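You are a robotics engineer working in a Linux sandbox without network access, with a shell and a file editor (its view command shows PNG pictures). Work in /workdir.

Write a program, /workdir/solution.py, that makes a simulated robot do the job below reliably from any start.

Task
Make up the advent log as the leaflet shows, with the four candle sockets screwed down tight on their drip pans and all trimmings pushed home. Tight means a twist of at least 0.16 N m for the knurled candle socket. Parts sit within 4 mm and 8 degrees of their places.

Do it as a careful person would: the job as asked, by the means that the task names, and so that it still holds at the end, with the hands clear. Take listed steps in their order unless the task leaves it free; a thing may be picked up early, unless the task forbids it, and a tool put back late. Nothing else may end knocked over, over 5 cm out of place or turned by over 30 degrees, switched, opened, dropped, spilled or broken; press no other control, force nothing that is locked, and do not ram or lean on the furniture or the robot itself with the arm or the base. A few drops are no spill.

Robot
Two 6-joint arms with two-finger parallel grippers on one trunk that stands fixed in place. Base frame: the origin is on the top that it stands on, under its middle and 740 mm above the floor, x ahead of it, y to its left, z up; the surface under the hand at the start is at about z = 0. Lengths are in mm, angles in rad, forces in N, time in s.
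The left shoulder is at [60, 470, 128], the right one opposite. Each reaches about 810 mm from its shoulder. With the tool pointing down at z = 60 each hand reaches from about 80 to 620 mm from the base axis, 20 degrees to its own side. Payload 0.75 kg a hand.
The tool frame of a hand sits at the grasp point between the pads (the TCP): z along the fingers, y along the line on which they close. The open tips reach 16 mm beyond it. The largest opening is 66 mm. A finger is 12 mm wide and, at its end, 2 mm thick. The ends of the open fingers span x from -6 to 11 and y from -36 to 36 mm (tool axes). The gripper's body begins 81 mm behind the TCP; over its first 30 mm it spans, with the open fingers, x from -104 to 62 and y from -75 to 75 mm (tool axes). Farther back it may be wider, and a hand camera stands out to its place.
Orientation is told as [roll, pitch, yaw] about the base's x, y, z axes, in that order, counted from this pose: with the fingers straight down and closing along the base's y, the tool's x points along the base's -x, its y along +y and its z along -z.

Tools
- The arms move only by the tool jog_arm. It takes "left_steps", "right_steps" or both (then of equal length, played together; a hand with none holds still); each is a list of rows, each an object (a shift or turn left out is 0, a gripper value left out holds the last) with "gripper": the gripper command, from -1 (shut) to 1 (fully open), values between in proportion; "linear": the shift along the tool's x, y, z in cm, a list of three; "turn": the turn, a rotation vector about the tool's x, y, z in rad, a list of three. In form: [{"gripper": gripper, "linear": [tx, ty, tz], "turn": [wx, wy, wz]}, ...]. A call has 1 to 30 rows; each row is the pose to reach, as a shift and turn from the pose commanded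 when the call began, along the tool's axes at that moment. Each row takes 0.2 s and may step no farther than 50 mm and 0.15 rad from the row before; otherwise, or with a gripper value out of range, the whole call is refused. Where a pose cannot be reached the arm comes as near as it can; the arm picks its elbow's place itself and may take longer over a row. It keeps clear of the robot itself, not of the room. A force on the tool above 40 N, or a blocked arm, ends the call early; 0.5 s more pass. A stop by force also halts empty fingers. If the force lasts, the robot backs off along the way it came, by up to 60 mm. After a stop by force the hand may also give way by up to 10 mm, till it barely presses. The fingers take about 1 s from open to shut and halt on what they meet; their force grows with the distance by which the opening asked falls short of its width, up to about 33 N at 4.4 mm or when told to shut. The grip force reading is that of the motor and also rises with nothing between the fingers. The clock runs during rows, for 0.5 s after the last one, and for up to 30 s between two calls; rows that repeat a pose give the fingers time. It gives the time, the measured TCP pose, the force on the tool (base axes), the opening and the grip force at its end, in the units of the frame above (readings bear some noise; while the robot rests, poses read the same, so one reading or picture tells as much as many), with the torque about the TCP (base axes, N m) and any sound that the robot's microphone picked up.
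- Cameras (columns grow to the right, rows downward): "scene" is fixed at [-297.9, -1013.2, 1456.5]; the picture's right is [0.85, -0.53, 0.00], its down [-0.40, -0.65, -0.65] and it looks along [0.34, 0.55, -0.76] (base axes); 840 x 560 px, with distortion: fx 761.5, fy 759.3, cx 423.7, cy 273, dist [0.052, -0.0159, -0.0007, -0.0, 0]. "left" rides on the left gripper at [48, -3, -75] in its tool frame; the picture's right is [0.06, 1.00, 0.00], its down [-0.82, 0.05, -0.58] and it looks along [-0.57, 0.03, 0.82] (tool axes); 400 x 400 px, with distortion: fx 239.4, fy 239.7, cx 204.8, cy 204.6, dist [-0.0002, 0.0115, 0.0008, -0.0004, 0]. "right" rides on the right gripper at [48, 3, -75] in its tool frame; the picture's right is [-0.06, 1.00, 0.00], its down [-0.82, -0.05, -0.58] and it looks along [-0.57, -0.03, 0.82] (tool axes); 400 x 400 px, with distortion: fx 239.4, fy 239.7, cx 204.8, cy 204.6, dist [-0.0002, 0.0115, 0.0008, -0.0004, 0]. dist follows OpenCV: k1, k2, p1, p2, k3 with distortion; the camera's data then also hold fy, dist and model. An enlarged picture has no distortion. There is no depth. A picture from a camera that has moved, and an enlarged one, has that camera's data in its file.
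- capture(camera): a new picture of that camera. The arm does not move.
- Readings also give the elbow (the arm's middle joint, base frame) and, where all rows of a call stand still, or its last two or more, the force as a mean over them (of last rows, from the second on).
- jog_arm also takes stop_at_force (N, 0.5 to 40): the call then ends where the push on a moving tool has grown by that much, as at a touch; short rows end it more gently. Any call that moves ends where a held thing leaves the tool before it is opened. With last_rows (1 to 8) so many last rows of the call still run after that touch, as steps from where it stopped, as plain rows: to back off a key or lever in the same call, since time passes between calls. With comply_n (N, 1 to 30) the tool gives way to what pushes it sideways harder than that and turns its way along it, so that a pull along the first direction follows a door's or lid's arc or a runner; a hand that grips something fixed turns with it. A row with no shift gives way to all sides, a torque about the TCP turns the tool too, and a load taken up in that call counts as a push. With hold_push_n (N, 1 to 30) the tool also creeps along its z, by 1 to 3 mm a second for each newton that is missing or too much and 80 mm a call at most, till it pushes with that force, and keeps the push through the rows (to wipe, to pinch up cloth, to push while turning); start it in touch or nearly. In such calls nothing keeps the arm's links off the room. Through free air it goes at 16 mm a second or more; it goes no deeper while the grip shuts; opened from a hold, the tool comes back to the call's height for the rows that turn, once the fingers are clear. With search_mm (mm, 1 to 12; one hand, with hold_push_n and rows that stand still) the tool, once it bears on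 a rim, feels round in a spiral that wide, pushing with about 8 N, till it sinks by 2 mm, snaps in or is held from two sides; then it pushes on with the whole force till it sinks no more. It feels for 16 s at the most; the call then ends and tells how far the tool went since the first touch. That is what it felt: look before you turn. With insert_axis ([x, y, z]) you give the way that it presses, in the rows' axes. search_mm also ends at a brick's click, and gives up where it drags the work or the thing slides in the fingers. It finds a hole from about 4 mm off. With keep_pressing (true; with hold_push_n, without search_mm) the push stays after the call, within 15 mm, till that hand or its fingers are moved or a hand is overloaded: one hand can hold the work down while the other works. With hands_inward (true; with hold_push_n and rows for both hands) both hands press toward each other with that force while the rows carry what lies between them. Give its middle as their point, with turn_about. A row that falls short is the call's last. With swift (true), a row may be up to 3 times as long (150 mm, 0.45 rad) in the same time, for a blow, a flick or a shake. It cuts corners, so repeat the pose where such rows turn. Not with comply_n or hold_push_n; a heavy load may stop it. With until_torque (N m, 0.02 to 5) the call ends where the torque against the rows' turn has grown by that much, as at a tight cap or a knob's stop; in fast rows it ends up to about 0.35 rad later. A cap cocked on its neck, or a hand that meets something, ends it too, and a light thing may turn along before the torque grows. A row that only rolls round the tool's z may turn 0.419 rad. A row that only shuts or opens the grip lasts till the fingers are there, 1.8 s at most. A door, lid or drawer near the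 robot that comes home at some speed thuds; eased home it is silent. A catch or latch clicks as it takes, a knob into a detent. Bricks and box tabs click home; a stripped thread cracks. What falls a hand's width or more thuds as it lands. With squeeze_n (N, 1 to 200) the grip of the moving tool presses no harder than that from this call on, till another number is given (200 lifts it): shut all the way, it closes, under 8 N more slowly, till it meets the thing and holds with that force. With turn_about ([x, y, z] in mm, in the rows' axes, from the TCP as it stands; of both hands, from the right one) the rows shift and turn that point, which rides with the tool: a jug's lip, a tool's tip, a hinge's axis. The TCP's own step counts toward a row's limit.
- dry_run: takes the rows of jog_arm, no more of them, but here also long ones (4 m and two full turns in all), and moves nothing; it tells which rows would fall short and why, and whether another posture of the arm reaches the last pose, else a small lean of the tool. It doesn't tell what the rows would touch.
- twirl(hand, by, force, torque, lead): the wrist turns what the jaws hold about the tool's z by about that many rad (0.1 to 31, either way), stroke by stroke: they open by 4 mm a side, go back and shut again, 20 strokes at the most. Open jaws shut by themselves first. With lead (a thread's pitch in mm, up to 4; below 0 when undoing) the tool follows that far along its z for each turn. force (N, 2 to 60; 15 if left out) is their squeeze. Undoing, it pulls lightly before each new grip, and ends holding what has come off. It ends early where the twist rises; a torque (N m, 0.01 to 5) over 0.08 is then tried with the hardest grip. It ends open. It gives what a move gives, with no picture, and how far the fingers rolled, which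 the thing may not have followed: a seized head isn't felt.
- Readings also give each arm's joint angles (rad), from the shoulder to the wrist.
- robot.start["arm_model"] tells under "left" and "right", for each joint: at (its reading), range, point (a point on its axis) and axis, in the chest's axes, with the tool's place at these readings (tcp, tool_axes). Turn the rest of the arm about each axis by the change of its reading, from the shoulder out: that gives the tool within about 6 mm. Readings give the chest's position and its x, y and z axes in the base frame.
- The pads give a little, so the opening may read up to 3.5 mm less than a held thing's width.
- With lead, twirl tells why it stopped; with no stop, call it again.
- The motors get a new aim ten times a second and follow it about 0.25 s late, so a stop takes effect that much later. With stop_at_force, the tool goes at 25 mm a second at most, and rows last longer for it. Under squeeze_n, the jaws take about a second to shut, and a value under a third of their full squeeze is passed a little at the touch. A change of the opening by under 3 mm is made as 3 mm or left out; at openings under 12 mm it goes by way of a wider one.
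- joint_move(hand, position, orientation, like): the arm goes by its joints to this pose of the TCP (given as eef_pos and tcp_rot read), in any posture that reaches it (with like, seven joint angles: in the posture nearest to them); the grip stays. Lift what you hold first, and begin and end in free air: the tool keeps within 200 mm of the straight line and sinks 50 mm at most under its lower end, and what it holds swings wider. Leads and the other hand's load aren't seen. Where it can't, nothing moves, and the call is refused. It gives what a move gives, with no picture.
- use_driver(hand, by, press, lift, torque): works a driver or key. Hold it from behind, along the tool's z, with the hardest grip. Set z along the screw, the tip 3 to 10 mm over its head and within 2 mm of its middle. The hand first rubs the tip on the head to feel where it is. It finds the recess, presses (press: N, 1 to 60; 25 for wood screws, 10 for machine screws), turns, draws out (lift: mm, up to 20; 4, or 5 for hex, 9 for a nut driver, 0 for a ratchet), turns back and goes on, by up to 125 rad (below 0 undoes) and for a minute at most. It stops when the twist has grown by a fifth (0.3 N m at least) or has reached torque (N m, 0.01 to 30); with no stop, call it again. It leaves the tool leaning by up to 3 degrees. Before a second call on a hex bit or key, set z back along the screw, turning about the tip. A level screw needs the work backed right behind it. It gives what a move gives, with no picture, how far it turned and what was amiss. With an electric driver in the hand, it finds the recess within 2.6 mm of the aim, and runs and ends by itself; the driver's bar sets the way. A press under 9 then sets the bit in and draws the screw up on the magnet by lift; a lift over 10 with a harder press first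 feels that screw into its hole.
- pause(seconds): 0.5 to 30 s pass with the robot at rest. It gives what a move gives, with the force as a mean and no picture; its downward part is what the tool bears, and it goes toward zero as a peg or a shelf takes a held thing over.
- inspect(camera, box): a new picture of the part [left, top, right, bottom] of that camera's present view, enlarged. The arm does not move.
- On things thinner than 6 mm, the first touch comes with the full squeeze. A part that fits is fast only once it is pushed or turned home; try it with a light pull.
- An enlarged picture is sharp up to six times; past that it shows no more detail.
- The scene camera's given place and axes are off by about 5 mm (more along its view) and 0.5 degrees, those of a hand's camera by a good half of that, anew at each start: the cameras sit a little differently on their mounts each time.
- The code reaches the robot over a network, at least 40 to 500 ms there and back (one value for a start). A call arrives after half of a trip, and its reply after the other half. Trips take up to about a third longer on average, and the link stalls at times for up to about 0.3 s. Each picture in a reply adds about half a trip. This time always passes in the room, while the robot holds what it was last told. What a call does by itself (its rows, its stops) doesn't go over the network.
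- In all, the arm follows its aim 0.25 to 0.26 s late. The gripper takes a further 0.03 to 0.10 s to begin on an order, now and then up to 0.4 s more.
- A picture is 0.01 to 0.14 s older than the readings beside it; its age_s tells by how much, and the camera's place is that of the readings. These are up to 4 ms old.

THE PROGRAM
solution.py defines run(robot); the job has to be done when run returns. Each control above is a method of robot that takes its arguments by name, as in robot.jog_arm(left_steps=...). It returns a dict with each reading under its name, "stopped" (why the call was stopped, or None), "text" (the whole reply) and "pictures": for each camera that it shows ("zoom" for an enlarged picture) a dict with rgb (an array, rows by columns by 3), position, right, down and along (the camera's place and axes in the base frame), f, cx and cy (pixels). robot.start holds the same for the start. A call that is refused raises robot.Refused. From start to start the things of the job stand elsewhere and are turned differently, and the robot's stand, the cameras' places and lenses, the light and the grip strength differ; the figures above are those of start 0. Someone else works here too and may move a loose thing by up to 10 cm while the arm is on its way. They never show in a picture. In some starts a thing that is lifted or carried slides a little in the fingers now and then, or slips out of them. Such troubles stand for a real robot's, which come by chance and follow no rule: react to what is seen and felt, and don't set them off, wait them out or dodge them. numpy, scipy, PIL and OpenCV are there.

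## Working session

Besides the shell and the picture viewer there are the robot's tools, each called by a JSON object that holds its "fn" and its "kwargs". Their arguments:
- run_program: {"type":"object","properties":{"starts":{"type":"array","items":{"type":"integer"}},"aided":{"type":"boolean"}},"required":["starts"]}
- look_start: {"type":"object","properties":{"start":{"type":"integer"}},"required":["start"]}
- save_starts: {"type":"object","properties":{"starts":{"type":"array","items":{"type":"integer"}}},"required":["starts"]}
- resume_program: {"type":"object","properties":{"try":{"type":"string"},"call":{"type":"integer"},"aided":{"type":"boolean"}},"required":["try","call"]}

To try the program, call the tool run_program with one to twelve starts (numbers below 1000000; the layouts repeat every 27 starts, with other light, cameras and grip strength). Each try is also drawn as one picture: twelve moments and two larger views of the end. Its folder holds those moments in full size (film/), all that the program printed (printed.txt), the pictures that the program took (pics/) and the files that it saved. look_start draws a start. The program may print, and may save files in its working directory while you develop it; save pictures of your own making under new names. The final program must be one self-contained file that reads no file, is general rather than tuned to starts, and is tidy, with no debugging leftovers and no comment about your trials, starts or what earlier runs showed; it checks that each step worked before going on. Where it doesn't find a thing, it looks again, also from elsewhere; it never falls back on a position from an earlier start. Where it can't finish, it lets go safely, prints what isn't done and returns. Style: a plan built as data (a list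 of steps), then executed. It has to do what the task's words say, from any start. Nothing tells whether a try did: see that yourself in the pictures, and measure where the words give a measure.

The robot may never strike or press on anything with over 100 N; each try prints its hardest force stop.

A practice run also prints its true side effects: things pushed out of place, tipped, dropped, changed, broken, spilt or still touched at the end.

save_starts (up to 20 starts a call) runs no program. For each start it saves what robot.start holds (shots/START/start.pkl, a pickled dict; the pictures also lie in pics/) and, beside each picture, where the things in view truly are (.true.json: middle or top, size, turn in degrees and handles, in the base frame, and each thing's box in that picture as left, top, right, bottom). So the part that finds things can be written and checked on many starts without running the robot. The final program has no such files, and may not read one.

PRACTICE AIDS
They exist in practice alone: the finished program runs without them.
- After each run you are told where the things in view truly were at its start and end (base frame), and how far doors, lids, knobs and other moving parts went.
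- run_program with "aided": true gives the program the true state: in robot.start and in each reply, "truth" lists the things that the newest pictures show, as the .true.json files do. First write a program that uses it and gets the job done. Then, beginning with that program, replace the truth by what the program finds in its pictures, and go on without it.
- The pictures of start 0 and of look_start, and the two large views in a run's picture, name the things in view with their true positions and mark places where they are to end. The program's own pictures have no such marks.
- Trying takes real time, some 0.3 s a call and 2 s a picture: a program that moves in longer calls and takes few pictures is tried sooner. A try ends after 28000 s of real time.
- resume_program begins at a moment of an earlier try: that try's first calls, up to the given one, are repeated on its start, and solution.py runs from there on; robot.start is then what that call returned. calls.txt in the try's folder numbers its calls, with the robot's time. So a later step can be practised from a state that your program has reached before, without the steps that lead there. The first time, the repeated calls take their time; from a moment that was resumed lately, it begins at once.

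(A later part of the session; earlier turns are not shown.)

```bash
cd /workdir; ls; wc -l src/*.py; cat build.py; cat devtools.py; cat xc.py
```

```text
__pycache__
bak
build.py
cal0.pkl
cal0.py
cal1.py
cal2.pkl
cal2.py
devtools.py
fing.py
fit0.pkl
fr.py
holes.pkl
kin.py
lib.py
lib2.py
mont.py
obs.pkl
p1.py
pics
replay.py
runs
shots
show.py
solution.py
src
start0
sv.py
t.py
t10.py
t11.py
t12.py
t2.py
t3.py
t4.py
t5.py
t6.py
t7.py
t8.py
t9.py
v
vis0.py
x1.py
x2.py
x2b.py
x3.py
x3b.py
xc.py
  181 src/a_geometry.py
  110 src/b_solids.py
  206 src/c_arm.py
  113 src/d_calib.py
   88 src/e1_parts.py
  164 src/e2_fit.py
  119 src/e3_survey.py
   98 src/f_motion.py
   89 src/g_world.py
  155 src/h_grasp.py
 1323 total
import glob,sys
parts=sorted(glob.glob('/workdir/src/*.py'))
lib=''.join(open(p).read() for p in parts)
open('/workdir/lib.py','w').write(lib)
if len(sys.argv)>1:
    open('/workdir/solution.py','w').write(lib+'\n\n'+open('/workdir/devtools.py').read()+'\n\n'+open(sys.argv[1]).read())
else: open('/workdir/solution.py','w').write(lib)
import pickle, time, traceback
np.set_printoptions(precision=2,suppress=True,linewidth=170)
class Rec:
    def __init__(self,robot):
        self.r=robot;self.start=robot.start;self.Refused=robot.Refused;self.log=[];self.tag=None;self.n=0;self.truth=robot.start.get('truth')
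    def __getattr__(self,name):
        def f(**k):
            self.n+=1
            r=getattr(self.r,name)(**k);self.log.append((name,k,r,self.tag,self.n));self.truth=r.get('truth',self.truth);return r
        return f
    def save(self): pickle.dump((self.start,self.log),open('rec.pkl','wb'))
def run(robot):
    robot=Rec(robot);t=time.time()
    try: dev(robot)
    except BaseException: print(traceback.format_exc()[-1500:])
    robot.save();open('log.txt','w').write('\n'.join(LOG));print('real %.0f s, cpu %.0f'%(time.time()-t,time.process_time()))
LOG=[]
def say(*a): LOG.append(' '.join(str(x) for x in a))
CAL=(((375,90,390),(375,0),(0,-1),0),((330,170,330),(375,60),(.5,-1),0),((300,100,340),(375,40),(1,0),.35),((260,40,300),(375,30),(-1,0),.35),((400,230,300),(375,40),(0,1),0),((370,150,260),(375,100),(-1,-.6),.3),((200,130,220),(375,80),(-1,.4),.3),((420,300,240),(375,100),(-.3,1),.1),((230,120,190),(375,100),(1,0),.3))
def go(a,T):
    q=a.chain.solve(T)
    if not a.chain.within_limits(q,.03): raise Trouble('limits %s'%np.degrees(q))
    a.swing(q)
def park(a): go(a,frame(DOWN,[250,470*a.side,300]))
def setup(robot,names=('left','right')):
    L,R=Arm(robot,'left'),Arm(robot,'right');park(L);park(R);c=Calibration([L,R])
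    for a in (L,R):
        if a.name not in names: continue
        s=a.side;robot.tag='cal';o=[]
        for eye,tgt,top,r in CAL:
            y=c.log[1,3]
            go(a,camera_pose(np.array(eye)*[1,s,1]+[0,y,0],np.array([tgt[0],y+s*tgt[1],36]),np.array([top[0],s*top[1],0.]),r)@inverse(a.mount))
            o.append(int(c.add(a.look())))
        robot.tag='tips'
        go(a,frame(DOWN,[190,a.side*130,250]))
        for y in (-33,33): a.look(apply(a.pose,[3,y,16]),12)
        park(a);say(a.name,o,np.degrees(a.zero),a.mount[:3,3]-a.told_mount[:3,3])
    say('log',c.log[:3,3],np.degrees(c.log[1,0]),'rms',c.misses(c.values).std());robot.tag=None
    return L,R,c
def scene(robot,p,tag,half=45):
    pic=robot.start['pictures']['scene'];l=apply(inverse(given_camera(pic)),np.array(p,float));u,v=pic['cx']+pic['f']*l[0]/l[2],pic['cy']+pic['f']*l[1]/l[2]
    robot.tag=tag;robot.inspect(camera='scene',box=[int(u-half),int(v-half),int(u+half),int(v+half)])
def tell(a,tag):
    r=a.reply;extra=[l for l in r['text'].split('\n') if not l.startswith(('left_','right_','chest','time_s','truth','left joints','right joints'))]
    say(tag,'| tcp',a.pose[:3,3],'F',a.force,'gap',a.gap,'grip',r[a.name+'_gripper_force'],'t',r['time_s'],r['stopped'],' '.join(extra)[:400])
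def true(robot,name,near):
    ts=[t for t in robot.truth if name in t['name']]
    return min(ts,key=lambda t:norm(np.array(t['centre'][:2])-near[:2]))
def down(yaw,p): return frame(turn(Z*yaw)@DOWN,p)
def rough_solids(c):
    return FIXTURES+[block((-75,-212,-36),(75,212,15)).at(c.log),block((180,230,0),(540,470,110)),block((180,-430,0),(540,-220,105)),Solid([(x,y,z) for y in(-220,260) for x,z in((520,0),(760,0),(640,270),(760,270))])]
def view_from(a,other,target,want,dist,solids,least=25):
    solids=solids+arm_solids(other)
    q,eyes=viewpoints(a,target,dome([88,75,62,50,38,26]),[dist*.85,dist,dist*1.25],solids[:4]+arm_solids(other))
    cost=angle_between(eyes-target,want)*3+abs(np.log(norm(eyes-target)/dist))+.3*effort(q,a.true_angles())
    i=first_clear(a,q,cost,solids,least)
    if i is None: raise Trouble('no view')
    for w in route(a,q[i],solids): a.swing(w)
```

```bash
cd /workdir; cat src/a_geometry.py src/b_solids.py src/c_arm.py
```

```text
import functools
import itertools
import math
from dataclasses import dataclass, field

import cv2
import numpy as np
from scipy import ndimage
from scipy.optimize import least_squares
from scipy.spatial import ConvexHull
from scipy.spatial.transform import Rotation

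# ---------------------------------------------------------------- geometry

X, Y, Z = np.eye(3)
DOWN = np.diag([-1.0, 1.0, -1.0])
rad = np.radians


class Trouble(Exception):
    """A step did not work out."""


def norm(v):
    return np.linalg.norm(v, axis=-1)


def unit(v):
    v = np.asarray(v, float)
    return v / np.maximum(norm(v), 1e-12)[..., None]


def turn(vector):
    """Rotation matrix of a rotation vector, or of each one in a stack."""
    vector = np.array(vector, float)
    if vector.ndim == 1:
        return cv2.Rodrigues(vector)[0]
    return Rotation.from_rotvec(vector).as_matrix()


def turn_vector(matrix):
    return Rotation.from_matrix(matrix).as_rotvec()


def turn_onto(a, b):
    """The least rotation that takes direction a to direction b."""
    axis = np.cross(a, b)
    if norm(axis) < 1e-9:
        axis = np.cross(a, [0.3, 0.5, 0.8])
    return turn(unit(axis) * angle_between(a, b))


def angle_between(a, b):
    return np.arccos(np.clip(np.sum(unit(a) * unit(b), -1), -1, 1))


def frame(rotation=np.eye(3), position=(0, 0, 0)):
    """A 4 x 4 pose, or a stack of them."""
    rotation, position = np.asarray(rotation, float), np.asarray(position, float)
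    pose = np.zeros(np.broadcast_shapes(rotation.shape[:-2], position.shape[:-1]) + (4, 4))
    pose[..., :3, :3], pose[..., :3, 3], pose[..., 3, 3] = rotation, position, 1
    return pose


def inverse(pose):
    back = np.swapaxes(pose[..., :3, :3], -1, -2)
    return frame(back, -(back @ pose[..., :3, 3:])[..., 0])


def apply(pose, points):
    """Points given in a pose's axes, in the outer frame."""
    points = np.asarray(points, float)
    if points.ndim == 1:
        return pose[..., :3, :3] @ points + pose[..., :3, 3]
    return points @ np.swapaxes(pose[..., :3, :3], -1, -2) + pose[..., None, :3, 3]


def shifted(pose, shift):
    pose = np.array(pose)
    pose[..., :3, 3] += shift
    return pose


def nudged(pose, change):
    """The pose shifted by change[:3] and turned about its origin by change[3:]."""
    return frame(turn(change[3:6]) @ pose[:3, :3], pose[:3, 3] + change[:3])


def flat(x, y, yaw, z=0.0):
    return frame(turn(Z * yaw), (x, y, z))


def between(a, b, fractions):
    """Poses on the straight way from a to b."""
    t = np.asarray(fractions, float)[:, None]
    spin = turn_vector(b[:3, :3] @ a[:3, :3].T)
    return frame(turn(t * spin) @ a[:3, :3], a[:3, 3] + t * (b[:3, 3] - a[:3, 3]))


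# -------------------------------------------------------------- kinematics

SIDES = {"left": 1, "right": -1}
JOINT_AXES = (2, 1, 1, 2, 1, 2)
LINKS = np.array([[0, 0, 0], [0, 0, 0], [59.55, 0, 300], [0, 0, 200], [0, 0, 100], [0, 0, 104.8]])
TOOL_LENGTH = 95.0
LINK_MASSES = (0.8, 0.32, 0.41, 0.12, 0.55)


class Chain:
    """One arm's joints: waist, shoulder, elbow, forearm roll, wrist pitch, wrist roll."""

    def __init__(self, name, start):
        model = start["arm_model"][name]
        self.shoulder = np.round(np.add(start["chest position"], model["point"][1]))
        self.footing = np.eye(3)
        self.signs = np.where(np.equal(JOINT_AXES, 2), -SIDES[name], 1)
        limits = np.delete(np.array(model["range"]), 2, 0) * self.signs[:, None]
        self.low, self.high = limits.min(1), limits.max(1)

    def from_reading(self, angles):
        return np.delete(np.asarray(angles, float), 2) * self.signs

    def to_reading(self, q):
        return np.insert(q * self.signs, 2, 0.0)

    def forward(self, q):
        """The tool pose, and each joint's place and axis."""
        q = np.asarray(q, float)
        rotation = np.broadcast_to(self.footing, q.shape[:-1] + (3, 3))
        place, places, axes = self.shoulder, [], []
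        for j, k in enumerate(JOINT_AXES):
            place = place + rotation @ LINKS[j]
            places.append(place)
            axes.append(rotation[..., k])
            a, b = (k + 1) % 3, (k + 2) % 3
            cos, sin = np.cos(q[..., j, None]), np.sin(q[..., j, None])
            old, rotation = rotation, rotation.copy()
            rotation[..., a] = cos * old[..., a] + sin * old[..., b]
            rotation[..., b] = cos * old[..., b] - sin * old[..., a]
        tool = frame(rotation, place + rotation[..., 2] * TOOL_LENGTH)
        return tool, np.stack(places, -2), np.stack(axes, -2)

    def tool(self, q):
        return self.forward(q)[0]

    def solve(self, tool, like=None):
        """Joint angles for tool poses, with the wrist as in `like`; NaN beyond reach."""
        rotation = self.footing.T @ tool[..., :3, :3]
        wrist = (tool[..., :3, 3] - self.shoulder) @ self.footing - rotation[..., 2] * (LINKS[5, 2] + TOOL_LENGTH)
        upper, fore = norm(LINKS[2]), LINKS[3, 2] + LINKS[4, 2]
        crook = math.atan2(LINKS[2, 0], LINKS[2, 2])
        cos = (norm(wrist) ** 2 - upper ** 2 - fore ** 2) / (2 * upper * fore)
        bend = np.arccos(np.where(np.abs(cos) < 1, cos, np.nan))
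        waist = np.arctan2(wrist[..., 1], wrist[..., 0])
        lean = (np.arctan2(norm(wrist[..., :2]), wrist[..., 2])
                - np.arctan2(fore * np.sin(bend), upper + fore * np.cos(bend)))
        cw, sw, cp, sp = np.cos(waist), np.sin(waist), np.cos(lean + bend), np.sin(lean + bend)
        forearm = np.stack([np.stack([cw * cp, sw * cp, -sp], -1), np.stack([-sw, cw, 0 * cw], -1),
                            np.stack([cw * sp, sw * sp, cp], -1)], -2)
        m = forearm @ rotation
        roll = np.arctan2(m[..., 1, 2], m[..., 0, 2])
        flip = np.where(np.cos(roll - (0 if like is None else like[..., 3])) < 0, -1, 1)
        return np.stack([waist, lean - crook, bend + crook,
                         np.arctan2(flip * m[..., 1, 2], flip * m[..., 0, 2]),
                         flip * np.arccos(np.clip(m[..., 2, 2], -1, 1)),
                         np.arctan2(flip * m[..., 2, 1], -flip * m[..., 2, 0])], -1)

    def load(self, q):
        """The torque that gravity puts on each joint (N m)."""
        _, places, axes = self.forward(q)
        centres = (places[..., 1:, :] + places[..., [2, 3, 4, 5, 5], :]) / 2
        torque = np.zeros(np.shape(q))
        for link, mass in enumerate(LINK_MASSES):
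            lever = centres[..., link, None, :] - places[..., :link + 2, :]
            axis = axes[..., :link + 2, :]
            moment = axis[..., 1] * lever[..., 0] - axis[..., 0] * lever[..., 1]
            torque[..., :link + 2] += moment * mass * 9.81e-3
        return torque

    def within_limits(self, q, spare):
        return np.all((q > self.low + spare) & (q < self.high - spare), -1)


# ------------------------------------------------------------------ solids

class Solid:
    """A convex body: its corners, and the planes that bound it."""

    def __init__(self, corners, planes=None):
        self.corners = np.asarray(corners, float)
        self.planes = np.unique(ConvexHull(self.corners).equations.round(4), axis=0) if planes is None else planes
        self.low, self.high = self.corners.min(0), self.corners.max(0)

    def at(self, pose):
        return Solid(apply(pose, self.corners), self.planes @ inverse(pose))

    def distance(self, points):
        return (points @ self.planes[:, :3].T + self.planes[:, 3]).max(-1)

    def hides(self, points, eyes, margin=0.0):
        """Which lines from the points to the eyes pass through the body."""
        start = points @ self.planes[:, :3].T + self.planes[:, 3] - margin
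        rate = (eyes - points) @ self.planes[:, :3].T
        with np.errstate(divide="ignore", invalid="ignore"):
            crossing = -start / rate
        enter = np.where(rate < 0, crossing, 0).max(-1)
        return np.maximum(enter, 0) < np.minimum(np.where(rate >= 0, crossing, 1).min(-1), 1)


def block(low, high):
    return Solid(list(itertools.product(*zip(low, high))))


def rings(profile, count):
    """Points of a body of revolution, from (height, radius) pairs."""
    angles = np.linspace(0, 2 * np.pi, count, endpoint=False)
    return np.concatenate([np.stack([r * np.cos(angles), r * np.sin(angles), np.full(count, float(z))], 1)
                           for z, r in profile])


def fill(low, high, radius):
    """Balls (x, y, z, radius) that fill a box."""
    axes = [np.linspace(a + radius, b - radius, max(2, math.ceil((b - a) / radius / 1.6))) if b - a > 2.01 * radius
            else [(a + b) / 2] for a, b in zip(low, high)]
    return np.array([[*centre, 1.1 * radius] for centre in itertools.product(*axes)])


FINGER_SECTIONS = np.array([[16, -3, 9, 0, 2.5], [-40, -28, 26, 4, 23], [-53, -33, 28, 5, 25], [-78, -25, 20, 5, 25]])
BODY_BOXES = (((-32, -75, -100), (14, 75, -76), 12), ((-40, -22, -225), (22, 22, -98), 22),
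              ((-115, -32, -135), (-50, 32, -90), 16), ((14, -10, -95), (62, 10, -73), 10))


def finger_balls():
    balls, z = [], 16.0
    while z > -70:
        left, right, inner, outer = (np.interp(-z, -FINGER_SECTIONS[:, 0], column) for column in FINGER_SECTIONS.T[1:])
        radius = max((outer - inner) / 2, 1.6)
        balls.append(fill((left, inner, z - 2 * radius), (right, inner + 2 * radius, z), radius))
        z -= 1.5 * radius
    return np.concatenate(balls)


FINGER_BALLS = finger_balls()
BODY_BALLS = np.concatenate([fill(*box) for box in BODY_BOXES])
FINGERS = [Solid([(x, side * y, z) for z, *sizes in FINGER_SECTIONS for x in sizes[:2] for y in sizes[2:]])
           for side in (1, -1)]
BODY = [block(low, high) for low, high, _ in BODY_BOXES]
FOREARM = Solid(rings([(-40, 36), (340, 36)], 8))
FINGER_SIDES = np.repeat([1, -1, 0], [len(FINGER_BALLS), len(FINGER_BALLS), len(BODY_BALLS)])


def hand_balls(gap):
    finger = FINGER_BALLS + (0, gap / 2, 0, 0)
    return np.concatenate([finger, finger * (1, -1, 1, 1), BODY_BALLS])


def finger_solids(tool, gap):
    return [finger.at(tool @ frame(position=Y * side * gap / 2)) for finger, side in zip(FINGERS, (1, -1))]


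def clearance(points, radii, solids, limit=30.0):
    """The least gap between each set of balls and the solids, up to a limit."""
    gaps = np.full(points.shape[:-2], limit).reshape(-1)
    radii = np.broadcast_to(radii, points.shape[:-1]).ravel()
    count, points = points.shape[-2], points.reshape(-1, 3)
    bottoms = points[:, 2] - radii - limit
    for solid in solids:
        near = np.flatnonzero(bottoms < solid.high[2])
        for k in (1, 0):
            middle, half = (solid.high[k] + solid.low[k]) / 2, (solid.high[k] - solid.low[k]) / 2
            near = near[np.abs(points[near, k] - middle) < half + radii[near] + limit]
        if len(near):
            np.minimum.at(gaps, near // count, solid.distance(points[near]) - radii[near])
    return gaps


def hidden(points, eyes, solids, margin=0.0):
    points, eyes = np.broadcast_arrays(points, eyes)
    low, high = np.minimum(points, eyes).min(0), np.maximum(points, eyes).max(0)
    result = np.zeros(len(points), bool)
    for solid in solids:
        if np.all(solid.low - margin < high) and np.all(solid.high + margin > low):
            result |= solid.hides(points, eyes, margin)
    return result


def camera_pose(eye, target, top, raised=0.0):
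    """A camera at `eye` that shows `target` so many rad above the picture's middle."""
    along = unit(np.subtract(target, eye))
    down = -unit(top - along * np.sum(along * top, -1)[..., None])
    return frame(np.stack([np.cross(down, along), down, along], -1) @ turn(X * -raised), eye)

# --------------------------------------------------------------------- arms

OPEN = 66.0
USUAL_ANGLES = np.array([0, 0.2, 1.4, 0, 1.4, 0])


class Arm:
    """A soft arm. Poses are true ones: joint errors and friction are taken out here.

    `q` holds the joint readings and `aim` the angles last commanded.
    """

    def __init__(self, robot, name):
        self.robot, self.name, self.side = robot, name, SIDES[name]
        self.told, self.chain = Chain(name, robot.start), Chain(name, robot.start)
        self.zero, self.flex, self.gain = np.zeros((3, 6))
        self.read(robot.start)
        self.aim = self.q.copy()
        self.learnt = np.zeros((2, 6))
        self.heading = np.zeros(6)
        picture = robot.start["pictures"][name]
        self.lens = picture["f"], picture["cx"], picture["cy"], picture["rgb"].shape[0]
        self.told_mount = frame(turn(Z * -0.06 * self.side) @ turn(Y * -0.6126) @ turn(Z * np.pi / 2),
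                                (47.7, -2.8 * self.side, -75.0))
        self.mount = self.told_mount.copy()
        self.grey = np.array([0.1, 0.1])
        self.held = None

    def read(self, reply):
        joints = self.chain.from_reading(reply[self.name + "_joint angles"])
        facing = Rotation.from_euler("xyz", reply[self.name + "_tcp_rot"]).as_matrix() @ DOWN
        self.q = self.agreed(joints, frame(facing, reply[self.name + "_eef_pos"]), 0.5)
        self.gap = reply[self.name + "_finger_gap"]
        self.force = np.array(reply[self.name + "_wrist_force"])
        self.torque = np.array(reply[self.name + "_ft_torque"])
        self.reply = reply
        return reply

    def agreed(self, q, tool, weight):
        """Joint readings, bettered by a reading of the tool's pose."""
        change = self.told.solve(tool, q) - q
        return q + weight * change if np.all(np.abs(change) < rad(1.0)) else q

    def true_angles(self, q=None):
        q = self.q if q is None else q
        return q + self.error(q)

    def read_angles(self, true):
        return true - self.error(true - self.zero)

    def error(self, q):
        return self.zero + self.gain * (q - USUAL_ANGLES) + self.flex * self.told.load(q)

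    @property
    def pose(self):
        return self.chain.tool(self.true_angles())

    @property
    def camera(self):
        return self.pose @ self.mount

    def lead(self, q, heading):
        """How far the aim must lie from q for joints that slide that way (-1 to 1)."""
        load = self.chain.load(q)[..., 1, None]
        shoulder = np.eye(6)[1]
        rising = rad([0.19, 0.35, 0.10, 0.20, 0.20, 0.22] - 0.09 * load * shoulder) + self.learnt[0]
        falling = rad([-0.19, -0.70, -0.86, -0.15, -0.35, -0.22] - 0.285 * load * shoulder) + self.learnt[1]
        return (rising + falling) / 2 + heading * (rising - falling) / 2

    def learn(self, before):
        """Take each joint's friction from where a free move has just left it."""
        moved = self.q - before
        self.heading = np.where(np.abs(moved) > rad(0.15), np.sign(moved), 0)
        surprise = np.clip(self.aim - self.q - self.lead(self.q, self.heading), -rad(0.4), rad(0.4))
        self.learnt += 0.6 * surprise * np.array([self.heading > 0, self.heading < 0])
        self.learnt = np.clip(self.learnt, -rad(0.6), rad(0.6))

    def swing(self, true):
        """Go by the joints to these true angles, through free air."""
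        goal = self.read_angles(true)
        aim = goal + self.lead(goal, np.clip((goal - self.q) / rad(0.5), -1, 1))
        tool = self.told.tool(aim)
        try:
            self.read(self.robot.joint_move(
                hand=self.name, position=tool[:3, 3].tolist(), like=self.chain.to_reading(aim).tolist(),
                orientation=Rotation.from_matrix(tool[:3, :3] @ DOWN).as_euler("xyz").tolist()))
        except self.robot.Refused as why:
            raise Trouble(f"the {self.name} arm refused a move: {why}") from None
        self.aim = aim
        self.check()

    def check(self):
        if self.reply["stopped"]:
            self.resync()
            raise Trouble(f"the {self.name} arm was stopped: {self.reply['stopped']}")

    def resync(self):
        """Reckon the aim anew after a call that has changed it by itself."""
        self.aim = self.q + self.lead(self.q, 0)

    def command(self, aims, **options):
        """Run through these commanded joint angles, one a row."""
        steps = inverse(self.told.tool(self.aim)) @ self.told.tool(np.array(aims))
        rows = [{"linear": (step[:3, 3] / 10).tolist(), "turn": turn_vector(step[:3, :3]).tolist()}
                for step in steps]
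        self.jog(rows, **options)
        self.aim = np.array(aims[-1])

    def jog(self, rows, **options):
        try:
            return self.read(self.robot.jog_arm(**{self.name + "_steps": rows}, **options))
        except self.robot.Refused as why:
            raise Trouble(f"the {self.name} arm refused a step: {why}") from None

    def glide(self, target, step=12.0, free=True, start=None, **options):
        """Go straight to a pose in rows of `step` mm, with the friction made up for."""
        start = self.pose if start is None else start
        length = norm(target[:3, 3] - start[:3, 3])
        swivel = norm(turn_vector(target[:3, :3] @ start[:3, :3].T))
        count = min(28, max(1, math.ceil(length / step), math.ceil(swivel / 0.09)))
        before, like = self.q, self.true_angles()
        path = self.read_angles(self.chain.solve(between(start, target, np.linspace(0, 1, count + 1)), like))
        if not np.isfinite(path).all():
            raise Trouble(f"the {self.name} arm cannot reach there")
        aims, aim, at = [], self.aim, path[0]
        for goal in path[1:]:
            moving = np.abs(goal - at) > rad(0.06)
            aim = np.where(moving, goal + self.lead(goal, np.sign(goal - at)), aim)
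            at = np.where(moving, goal, at)
            aims.append(aim)
        self.command(aims + aims[-1:], **options)
        self.check()
        if free:
            self.learn(before)

    def settle(self, target, tolerance=0.5, tries=5):
        """Close in on a pose in free air; gives the miss that is left (mm)."""
        goal = self.read_angles(self.chain.solve(target, self.true_angles()))
        for _ in range(tries):
            miss = goal - self.q
            if self.miss(target) < tolerance:
                break
            way = np.sign(miss) * (np.abs(miss) > rad(0.06))
            sliding = way * (self.aim - self.q - self.lead(self.q, 0.7 * way)) > 0
            aim = np.where(sliding, self.aim + miss, goal + self.lead(goal, way) - way * rad(0.05))
            before = self.q
            self.command([np.where(way != 0, aim, self.aim)] * 2)
            self.check()
            self.learn(before)
        return self.miss(target)

    def miss(self, target):
        pose = self.pose
        swivel = norm(turn_vector(target[:3, :3] @ pose[:3, :3].T))
        return math.hypot(norm(target[:3, 3] - pose[:3, 3]), 60 * swivel)

    def fingers(self, gap, squeeze=None):
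        """Set the opening (mm); gives the opening that is reached."""
        options = {} if squeeze is None else {"squeeze_n": squeeze}
        self.jog([{"gripper": float(np.clip(2 * gap / OPEN - 1, -1, 1))}], **options)
        return self.gap

    def look(self, point=None, radius=0.0):
        """A picture of the whole view, or enlarged about a ball of this radius."""
        f, cx, cy, size = self.lens
        box = [0, 0, size, size]
        if point is not None:
            x, y, depth = apply(inverse(self.camera), point)
            half = int(np.clip(f * radius / max(depth, 1) * (1 + (x * x + y * y) / depth ** 2) ** 0.5, 45, size / 2))
            u, v = (int(np.clip(c + f * t / max(depth, 1), half, size - half)) for c, t in ((cx, x), (cy, y)))
            box = [u - half, v - half, u + half, v + half]
        picture = self.robot.inspect(camera=self.name, box=box)["pictures"]["zoom"]
        return View(picture, self)


def given_camera(picture):
    u, _, vt = np.linalg.svd(np.stack([picture["right"], picture["down"], picture["along"]], 1))
    return frame(u @ vt, picture["position"])


class View:
    """A picture from a hand camera, with the joint readings at which it was taken."""

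    def __init__(self, picture, arm):
        self.rgb = np.asarray(picture["rgb"])
        self.f, self.centre = picture["f"], np.array([picture["cx"], picture["cy"]]) - 0.5
        self.arm, self.gap, self.maps = arm, arm.gap, None
        self.q = arm.agreed(arm.q, given_camera(picture) @ inverse(arm.told_mount), 1.0)
        self.place()

    def place(self):
        self.tool = self.arm.chain.tool(self.arm.true_angles(self.q))
        self.pose = self.tool @ self.arm.mount

    def project(self, points):
        local = (np.asarray(points, float) - self.pose[:3, 3]) @ self.pose[:3, :3]
        return self.centre + self.f * local[..., :2] / np.maximum(local[..., 2:], 1.0)

    def rays(self, pixels):
        plane = (np.asarray(pixels, float) - self.centre) / self.f
        return unit(np.concatenate([plane, np.ones_like(plane[..., :1])], -1)) @ self.pose[:3, :3].T

    def on_level(self, pixels, height):
        rays, eye = self.rays(pixels), self.pose[:3, 3]
        return eye + rays * (height - eye[2]) / np.minimum(rays[..., 2:], -1e-3)
```

```bash
cd /workdir; cat src/d_calib.py src/e1_parts.py src/e2_fit.py
```

```text
# -------------------------------------------------------------- calibration

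LOG_HOLES = np.array([[-50, -178, 0], [-50, -100, 0], [-50, 0, 0], [-50, 100, 0], [-50, 178, 0],
                      [50, -100, 0], [50, 0, 0], [50, 100, 0]], float)
LOG_HEIGHT = 36.2
LOG_LEAN = frame(turn(rad([-0.1, -0.3, 0])))


def disc(size):
    size = int(size) | 1
    return cv2.getStructuringElement(cv2.MORPH_ELLIPSE, (size, size))


def dark_dots(view, distance):
    """Pixel centres of drilled holes: small dark spots with bare wood all round."""
    width = 6.5 * view.f / distance
    rgb = cv2.GaussianBlur(view.rgb.astype("f"), (0, 0), 0.6)
    darkness = 1 - rgb[..., 0] / np.maximum(cv2.morphologyEx(rgb[..., 0], cv2.MORPH_CLOSE, disc(2 * width + 5)), 1)
    labels, _ = ndimage.label(darkness > 0.33)
    dots = []
    for label, (rows, columns) in enumerate(ndimage.find_objects(labels), 1):
        top, bottom, left, right = rows.start - 4, rows.stop + 4, columns.start - 4, columns.stop + 4
        if min(top, left) < 0 or max(bottom, right) > len(rgb):
            continue
        window = np.s_[top:bottom, left:right]
        spot = (labels[window] == label).astype("u1")
        ring = rgb[window][cv2.dilate(spot, disc(9)) > cv2.dilate(spot, disc(5))]
        wood = (ring[:, 0] > 1.3 * ring[:, 2]) & (ring[:, 0] > 0.75 * np.median(ring[:, 0])) & (ring[:, 0] > 90)
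        if spot.sum() < 3 or wood.mean() < 0.93 or darkness[window].max() < 0.42:
            continue
        weight = np.clip(darkness[window] - 0.08, 0, 0.45) * cv2.dilate(spot, disc(3))
        dots.append(np.add(ndimage.center_of_mass(weight)[::-1], (left, top)))
    return np.array(dots).reshape(-1, 2)


def match_pattern(points, pattern, near, reach, tolerance, swivel=0.35):
    """The flat pose, not far from `near`, that lays the most of a pattern on the points."""
    best, best_score = None, 0
    expected = apply(near, pattern)[:, :2]
    for (i, j), (k, m) in itertools.product(itertools.combinations(range(len(pattern)), 2),
                                            itertools.permutations(range(len(points)), 2)):
        a, b = expected[j] - expected[i], points[m, :2] - points[k, :2]
        yaw = math.atan2(a[0] * b[1] - a[1] * b[0], a @ b)
        if abs(yaw) > swivel or abs(norm(a) - norm(b)) > tolerance:
            continue
        pose = frame(turn(Z * yaw) @ near[:3, :3], near[:3, 3])
        pose[:2, 3] += (points[k, :2] + points[m, :2]) / 2 - apply(pose, (pattern[i] + pattern[j]) / 2)[:2]
        shift = norm(pose[:3, 3] - near[:3, 3])
        misses = norm(apply(pose, pattern)[:, None, :2] - points[:, :2]).min(1)
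        score = np.clip(1.5 - misses / tolerance, 0, 1).sum() - 0.3 * shift / reach
        if shift < reach and score > best_score:
            best, best_score = pose, score
    return best, best_score


class Calibration:
    """Finds the joints' zero errors, the cameras' mounts and the log's pose from pictures of its holes."""

    def __init__(self, arms):
        self.arms = list(arms)
        self.log = flat(375, 30, 0, LOG_HEIGHT)
        self.sightings = []
        self.values = np.zeros(3 + 22 * len(self.arms))

    def add(self, view):
        """Note the log's holes in a picture; gives how many were found."""
        dots = dark_dots(view, norm(view.pose[:3, 3] - self.log[:3, 3]))
        known = sum(seen.arm is view.arm for seen, _, _ in self.sightings)
        points = view.on_level(dots, self.log[2, 3])
        reach, tolerance, least = (120, 12, 6) if known == 0 else (60, 9, 5) if known < 4 else (15, 4, 2)
        pose, _ = match_pattern(points, LOG_HOLES, self.log, reach, tolerance)
        if pose is None:
            return 0
        misses = norm(apply(pose, LOG_HOLES)[:, None] - points)
        found = misses.min(1) < 1.5 * tolerance
        if found.sum() < least:
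            return 0
        self.sightings.append((view, LOG_HOLES[found], dots[misses.argmin(1)[found]]))
        self.solve()
        return found.sum()

    def use(self, values):
        self.log = flat(378 + 40 * values[0], 30 + 60 * values[1], 0.1 * values[2], LOG_HEIGHT) @ LOG_LEAN
        for arm, own in zip(self.arms, values[3:].reshape(-1, 22)):
            arm.zero = rad([0.8, 0.4, 0.4, 3, 2, 3]) * own[:6]
            arm.mount = nudged(arm.told_mount, np.r_[2.5 * own[6:9], rad(0.3) * own[9:12]])
            arm.flex = rad(own[12:15] * [0.02, 0.04, 0.1] + [0.036, -0.03, 0]) @ np.eye(6)[[1, 2, 4]]
            arm.gain = rad(own[15:17] * 0.08 - [0.16, 0.05]) @ np.eye(6)[[1, 2]]
            arm.chain.shoulder = arm.told.shoulder + own[17:20] * [2, 2.5, 1]
            arm.chain.footing = turn(np.r_[rad(0.15) * own[20:22], 0])

    def misses(self, values):
        """How far each hole lies from where it is expected (mrad)."""
        self.use(values)
        misses = []
        for arm in self.arms:
            own = [sighting for sighting in self.sightings if sighting[0].arm is arm]
            if own:
                cameras = arm.chain.tool(arm.true_angles(np.array([view.q for view, _, _ in own]))) @ arm.mount
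                for to_camera, (view, holes, dots) in zip(inverse(cameras) @ self.log, own):
                    local = apply(to_camera, holes)
                    misses.append(1000 * (local[:, :2] / local[:, 2:] - (dots - view.centre) / view.f))
        return np.concatenate(misses)

    def solve(self):
        def residuals(values):
            misses = self.misses(values) / 1.3
            return np.r_[(misses / (1 + (norm(misses)[:, None] / 3) ** 2) ** 0.25).ravel(), values]

        self.values = least_squares(residuals, self.values, method="lm", xtol=1e-4, ftol=1e-4).x
        self.use(self.values)


# -------------------------------------------------------------------- parts

BRASS, RED, GREEN, SCALES, WOOD, PLANK, PAPER = range(7)


class Kind:
    """A sort of thing, as convex pieces stacked along its z from the foot: (material, profile or corners).

    `middle` is the height and `size` the radius of its coloured body, `rests` the tilts at which it
    may lie (degrees), `grips` the (height, width) at which it may be held, the best first.
    """

    def __init__(self, name, pieces, middle=0.0, size=0.0, rests=(), grips=(), seen=None, bore=None):
        self.name, self.middle, self.size, self.rests, self.grips = name, Z * middle, size, rests, grips
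        self.materials = [material for material, _ in pieces]
        self.colour = self.materials[-1]
        fine, coarse = ([rings(shape, count) if len(shape[0]) == 2 else np.array(shape, float) for shape in shapes]
                        for shapes, count in (([seen] if seen else [s for _, s in pieces], 40),
                                              ([s for _, s in pieces], 12)))
        self.pieces, self.solids = fine, [Solid(corners) for corners in coarse]
        self.bore = bore and rings([bore], 24)
        self.corners = np.concatenate(coarse)
        self.height = self.corners[:, 2].max()
        self.balls = np.c_[self.corners, np.zeros(len(self.corners))]


def star_point(k, centre=68.0, long=24.0, short=10.3, half=5.0):
    angles = 2 * np.pi * (k + np.array([-0.5, 0, 0.5, 0])) / 5
    return [(r * np.sin(a), y, centre + r * np.cos(a)) for a, r in zip(angles, (short, long, short, 0))
            for y in (-half, half)]


def slab(name, length, width, thickness):
    corners = list(itertools.product((-length / 2, length / 2), (-width / 2, width / 2), (thickness, 0)))
    return Kind(name, [(PLANK, corners)], thickness, seen=corners[::2])


STEM = [(WOOD, [(0, 1.7), (3, 3), (18, 3)]), (WOOD, [(18, 7.4), (27, 7.4)])]
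STEM_GRIPS = [(22.0, 14.8), (10.0, 6.0)]
BALL = [(43 - 14.8 * np.cos(a), 14.8 * np.sin(a)) for a in np.linspace(0.2, 3.0, 11)]
PAN = Kind("drip pan", [(BRASS, [(0, 8), (4, 27), (11, 27)])], 6, 27, (0, 30), [(7.5, 54.0)],
           seen=[(10.5, 26.9)], bore=(1.2, 3.3))
SOCKET = Kind("socket", [(BRASS, [(0, 8.1), (10.5, 8.1)]), (BRASS, [(10.5, 8.3), (14.3, 13), (23, 13.7), (35, 13.1)])],
              21, 14, (90, 0, 180), [(23.0, 27.4), (4.0, 16.2)])
CANDLE = Kind("candle", [(RED, [(0, 10.5), (85.5, 10.5), (96, 1.5)])], 55, 11, (0, 90), [(50.0, 21.0)])
TREE = Kind("tree", STEM + [(GREEN, [(37.5, 15.5), (40, 16), (95, 1.7)])], 54, 13, (0, 104, 40),
            [(41.0, 32.0)] + STEM_GRIPS)
STAR = Kind("star", STEM + [(WOOD, [(27, 3), (58, 3)])] + [(BRASS, star_point(k)) for k in range(5)], 68, 14,
            (0, 92, 40), [(70.0, 10.0), (38.0, 6.0)] + STEM_GRIPS)
CONE = Kind("pine cone", STEM + [(SCALES, [(27.5, 12), (33.5, 16.8), (43, 17.6), (57, 13.7), (67, 5.3)])], 46, 17,
            (0, 90, 40, 118), [(42.0, 35.0)] + STEM_GRIPS)
BAUBLE = Kind("bauble", STEM + [(RED, BALL)], 43, 14, (0, 73, 40), [(43.0, 29.6)] + STEM_GRIPS)
FLOWER = Kind("poinsettia", STEM + [(RED, [(35, 6), (41, 23.6), (48, 13)])], 42, 22, (0, 58, 150),
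              [(41.0, 50.0)] + STEM_GRIPS)
LEFT_BOARD, RIGHT_BOARD = slab("left board", 275, 192, 18), slab("right board", 275, 168, 18)
LEAFLET = Kind("leaflet", [(PAPER, [(x, y, z) for x, z in ((0, 0), (122, 260), (200, 0)) for y in (-210, 210)])],
               seen=[(x, y, z) for x, z in ((0, 0), (122, 260)) for y in (-210, 210)])


@dataclass(eq=False)
class Part:
    kind: Kind
    pose: np.ndarray
    score: float = 0.0
    quality: float = 0.0
    home: object = None

    @property
    def middle(self):
        return apply(self.pose, self.kind.middle)

    @property
    def foot(self):
        return self.pose[:3, 3]

    @property
    def axis(self):
        return self.pose[:3, 2]

    @property
    def tilt(self):
        return angle_between(self.axis, Z)

    @property
    def solids(self):
        return [solid.at(self.pose) for solid in self.kind.solids]


# ------------------------------------------------------------------- seeing

def ramp(values, low, high):
    return np.clip((values - low) / (high - low), 0, 1)


def blur(image, sigma):
    return cv2.GaussianBlur(image, (0, 0), max(sigma, 0.3))


def grey_of(views):
    """The colour cast of a camera, from the grey table top in its pictures."""
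    logs = np.log(np.concatenate([view.rgb[:140:4, ::4].reshape(-1, 3) for view in views]) + 4.0)
    ratios = -np.diff(logs[(logs.min(1) > 4.2) & (logs.max(1) < 5.4)], axis=1)
    ratios = ratios[(ratios[:, 1] < np.percentile(ratios[:, 1], 15) + 0.12) & (ratios[:, 0] < 0.4)]
    return np.median(ratios, 0)


def tints(logs, view):
    """Red over green, and green over blue, without the camera's cast."""
    return np.moveaxis(-np.diff(logs, axis=2) - view.arm.grey, 2, 0).astype("f")


def roughness(grey, scale):
    """Texture that runs both ways, so that plain edges do not count."""
    down, across = np.gradient(blur(grey, 0.45 * scale) * max(scale, 1))
    xx, yy, xy = (blur(product, max(2.2 * scale, 1.6)) for product in (across ** 2, down ** 2, across * down))
    return np.sqrt(np.maximum((xx + yy) / 2 - np.hypot((xx - yy) / 2, xy), 0)) / np.clip(scale / 1.3, 0.55, 1)


def materials(view, distance):
    """For each pixel: its tones, and how much it looks like each material."""
    if view.maps is None:
        scale = float(view.f / distance)
        rgb = blur(view.rgb.astype("f"), max(0.6, 0.15 * scale))
        logs, soft = np.log(rgb + 6), np.log(blur(rgb, 0.8 * scale) + 6)
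        (warm, yellow), (soft_warm, soft_yellow) = tints(logs, view), tints(soft, view)
        gleam = cv2.morphologyEx(logs[..., 1], cv2.MORPH_TOPHAT, disc(3 * scale + 2))
        brass = np.maximum.reduce([ramp(yellow, 0.48, 0.72), ramp(rgb[..., 1], 236, 248),
                                   ramp(yellow - 1.5 * warm, 0.2, 0.35) * ramp(rgb[..., 0], 170, 220),
                                   ramp(gleam, 0.1, 0.25) * ramp(rgb[..., 1], 140, 180)])
        red = ramp(warm - yellow, 0.1, 0.28) * ramp(warm, 0.15, 0.3)
        green = ramp(-soft_warm, 0.03, 0.16)
        scales = (ramp(roughness(logs[..., 1], scale), 0.04, 0.085) * (1 - ramp(soft_yellow, 0.2, 0.36))
                  * (1 - blur(red, 0.8 * scale)) * (1 - green) * (1 - ramp(soft[..., 1], 4.9, 5.2)))
        scales = cv2.erode(blur(ramp(scales, 0.1, 0.7).astype("f"), 0.8 * scale), disc(14 * scale))
        scales = cv2.dilate(scales, disc(11.5 * scale))
        wood = ramp(yellow, 0.1, 0.2) * ramp(warm, 0.04, 0.11) * (1 - ramp(yellow, 0.7, 0.9)) * (1 - red)
        paper = (1 - ramp(yellow, 0.12, 0.25)) * ramp(logs[..., 1], 4.6, 5.0)
        tones = np.dstack([logs.mean(2), 2.5 * warm, 2.5 * yellow])
        view.maps = tones, [layer.astype("f") for layer in (brass, red, green, scales, wood, wood, paper)]
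    return view.maps


def outline(kind, pose, view, solids, spacing):
    """Points on the visible outline of a part: places, pixels, outward normals, materials."""
    eye = apply(inverse(pose), view.pose[:3, 3])
    step = spacing * view.f / norm(eye - kind.middle)
    hulls, found = [], []
    for piece in kind.pieces:
        places = apply(pose, piece)
        pixels = view.project(places)
        order = cv2.convexHull(pixels.astype("f"), returnPoints=False)[:, 0]
        order = np.r_[order, order[0]]
        edges = np.diff(pixels[order], axis=0)
        run = np.r_[0, np.cumsum(norm(edges))]
        count = int(np.clip(run[-1] / step, 3, 400))
        at = (np.arange(count) + 0.5) * run[-1] / count
        edge = np.searchsorted(run, at) - 1
        share = ((at - run[edge]) / (run[edge + 1] - run[edge]))[:, None]
        normals = unit(edges[:, ::-1] * (1, -1))
        hulls.append((normals, np.sum(normals * pixels[order[:-1]], 1)))
        found.append((places[order[edge]] * (1 - share) + places[order[edge + 1]] * share, normals[edge]))
    owner = np.repeat(np.arange(len(found)), [len(places) for places, _ in found])
    places, normals = (np.concatenate(column) for column in zip(*found))
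    pixels, material = view.project(places), np.array(kind.materials)[owner]
    seen = np.ones(len(places), bool)
    for j, (sides, offsets) in enumerate(hulls):
        inside = ((pixels + normals * 0.5 * step / spacing) @ sides.T < offsets).all(1) & (owner != j)
        low, high = kind.pieces[j][:, 2].min(), kind.pieces[j][:, 2].max()
        nearer = np.where(owner < j, eye[2] > low, eye[2] < high)
        seen &= ~(inside & (nearer | (material == kind.materials[j])))
    if kind.bore is not None and eye[2] > 0.5 * norm(eye[:2]):
        edge = apply(pose, kind.bore)
        inward = unit(view.project(edge.mean(0)) - view.project(edge))
        places, normals = np.r_[places, edge], np.r_[normals, inward]
        material, seen = np.r_[material, [kind.colour] * len(edge)], np.r_[seen, [True] * len(edge)]
        pixels = view.project(places)
    seen &= np.all((pixels > 2) & (pixels < len(view.rgb) - 3), 1)
    if seen.any():
        seen[seen] = ~hidden(places[seen], view.pose[:3, 3], solids, -0.5)
    return places[seen], pixels[seen], normals[seen], material[seen]


def edge_evidence(view, distance, pixels, normals, material, reach):
    """For each outline point: how far out along its normal the best edge lies (mm), and how good it is."""
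    tones, layers = materials(view, distance)
    scale, step = view.f / distance, reach / 8
    narrow, middling, wide = (int(np.clip(round(max(mm, px / scale) / step), least, 24))
                              for mm, px, least in ((0.7, 1.3, 2), (1.5, 2.5, 3), (3.0, 3.5, 4)))
    offsets = (np.arange(-8 - wide, 8 + wide) + 0.5) * step
    lines = (pixels[:, None] + normals[:, None] * offsets[:, None] * scale).astype("f")
    samples = np.zeros(lines.shape[:2] + (4,), "f")
    samples[..., 1:] = cv2.remap(tones, lines, None, cv2.INTER_LINEAR, borderMode=cv2.BORDER_REPLICATE)
    for m in np.unique(material):
        samples[material == m, :, 0] = cv2.remap(layers[m], lines[material == m], None, cv2.INTER_LINEAR)
    total = np.cumsum(np.concatenate([0 * samples[:, :1], samples], 1), 1)

    def mean(width):
        return (total[:, wide + width:wide + width + 17] - total[:, wide:wide + 17]) / width

    inner, outer = ramp(mean(-wide)[..., 0], 0.15, 0.7), mean(middling)[..., 0]
    contrast = norm((mean(narrow) - mean(-narrow))[..., 1:])
    contrast = np.where((material == SCALES)[:, None], 0.6, contrast / (contrast + 0.3))
    plain = np.isin(material, (WOOD, PAPER))[:, None]
    evidence = inner * np.where(plain, 0.2 * (1 - outer) + 0.8 * contrast, (1 - 0.7 * outer) * (0.4 + 0.7 * contrast))
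    evidence -= np.where(plain, 0.18, 0.25)
    best = (evidence[:, 1:-1] - 0.1 * (np.arange(-7, 8) / 8) ** 2).argmax(1) + 1
    before, peak, after = (evidence[np.arange(len(best)), best + k] for k in (-1, 0, 1))
    fine = np.clip(0.5 * (after - before) / np.maximum(2 * peak - before - after, 1e-3), -1, 1)
    return (best - 8 + fine) * step, peak


def in_the_way(view, point, solids):
    solids = list(solids) + finger_solids(view.tool, view.gap)
    return [solid for solid in solids if solid.hides(point[None], view.pose[:3, 3], 50.0)[0]]


def fit(part, scenes, reaches, freedom=(8, 8, 8, 0.4, 0.4, 0.4), spacing=2.0, play=0.7, anchor=None):
    """Fit a part's outline to pictures; `scenes` pairs each with the solids that may hide the part.

    `freedom` is how far the part may shift and turn, `play` how far each picture may be off (mm).
    """
    kind, count = part.kind, 6 + 2 * len(scenes)
    centred = frame(position=kind.middle)
    pose, slips = part.pose @ centred, np.zeros((len(scenes), 2))
    anchor = pose if anchor is None else anchor @ centred
    stiffness = np.diag(1 / np.square(np.r_[freedom, [play] * slips.size]))
    for reach in reaches:
        table = [np.zeros((0, count + 4))]
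        for k, (view, solids) in enumerate(scenes):
            places, pixels, normals, material = outline(kind, pose @ inverse(centred), view, solids, spacing)
            if len(places) < 3:
                continue
            local = (places - view.pose[:3, 3]) @ view.pose[:3, :3]
            depth = local[:, 2].mean()
            miss, good = edge_evidence(view, depth, pixels + slips[k] * view.f / depth, normals, material, reach)
            push = np.c_[normals, -np.sum(normals * local[:, :2], 1) / local[:, 2]] @ view.pose[:3, :3].T
            ragged = (material == kind.colour) & (kind in (TREE, CONE, FLOWER))
            table.append(np.c_[push, np.cross(places - pose[:3, 3], push), np.kron(np.eye(len(scenes))[k], normals),
                               miss, good, np.where(ragged, 8.0, 1.0), 0.2 * (material == WOOD)])
        table = np.concatenate(table)
        rows, (miss, good, rough, doubt) = table[:, :count], table[:, count:].T
        drift = np.r_[pose[:3, 3] - anchor[:3, 3], turn_vector(pose[:3, :3] @ anchor[:3, :3].T), slips.ravel()]
        change = np.zeros(count)
        for tight in (1.0, 0.5, 0.25):
            spread = (tight * reach) ** 2 + 0.1 * rough
            weight = np.maximum(good, 0) * spacing / (spread + (miss - rows @ change) ** 2) / 3
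            change = np.linalg.solve((rows.T * weight) @ rows + stiffness, (rows.T * weight) @ miss - stiffness @ drift)
        pose, slips = nudged(pose, change), slips + change[6:].reshape(-1, 2)
    agreement = np.where(good > 0, good / (1 + (miss - rows @ change) ** 2 / rough), good).sum() - doubt.sum()
    return Part(kind, pose @ inverse(centred), agreement * spacing / len(scenes), agreement / (len(good) + 5))
```

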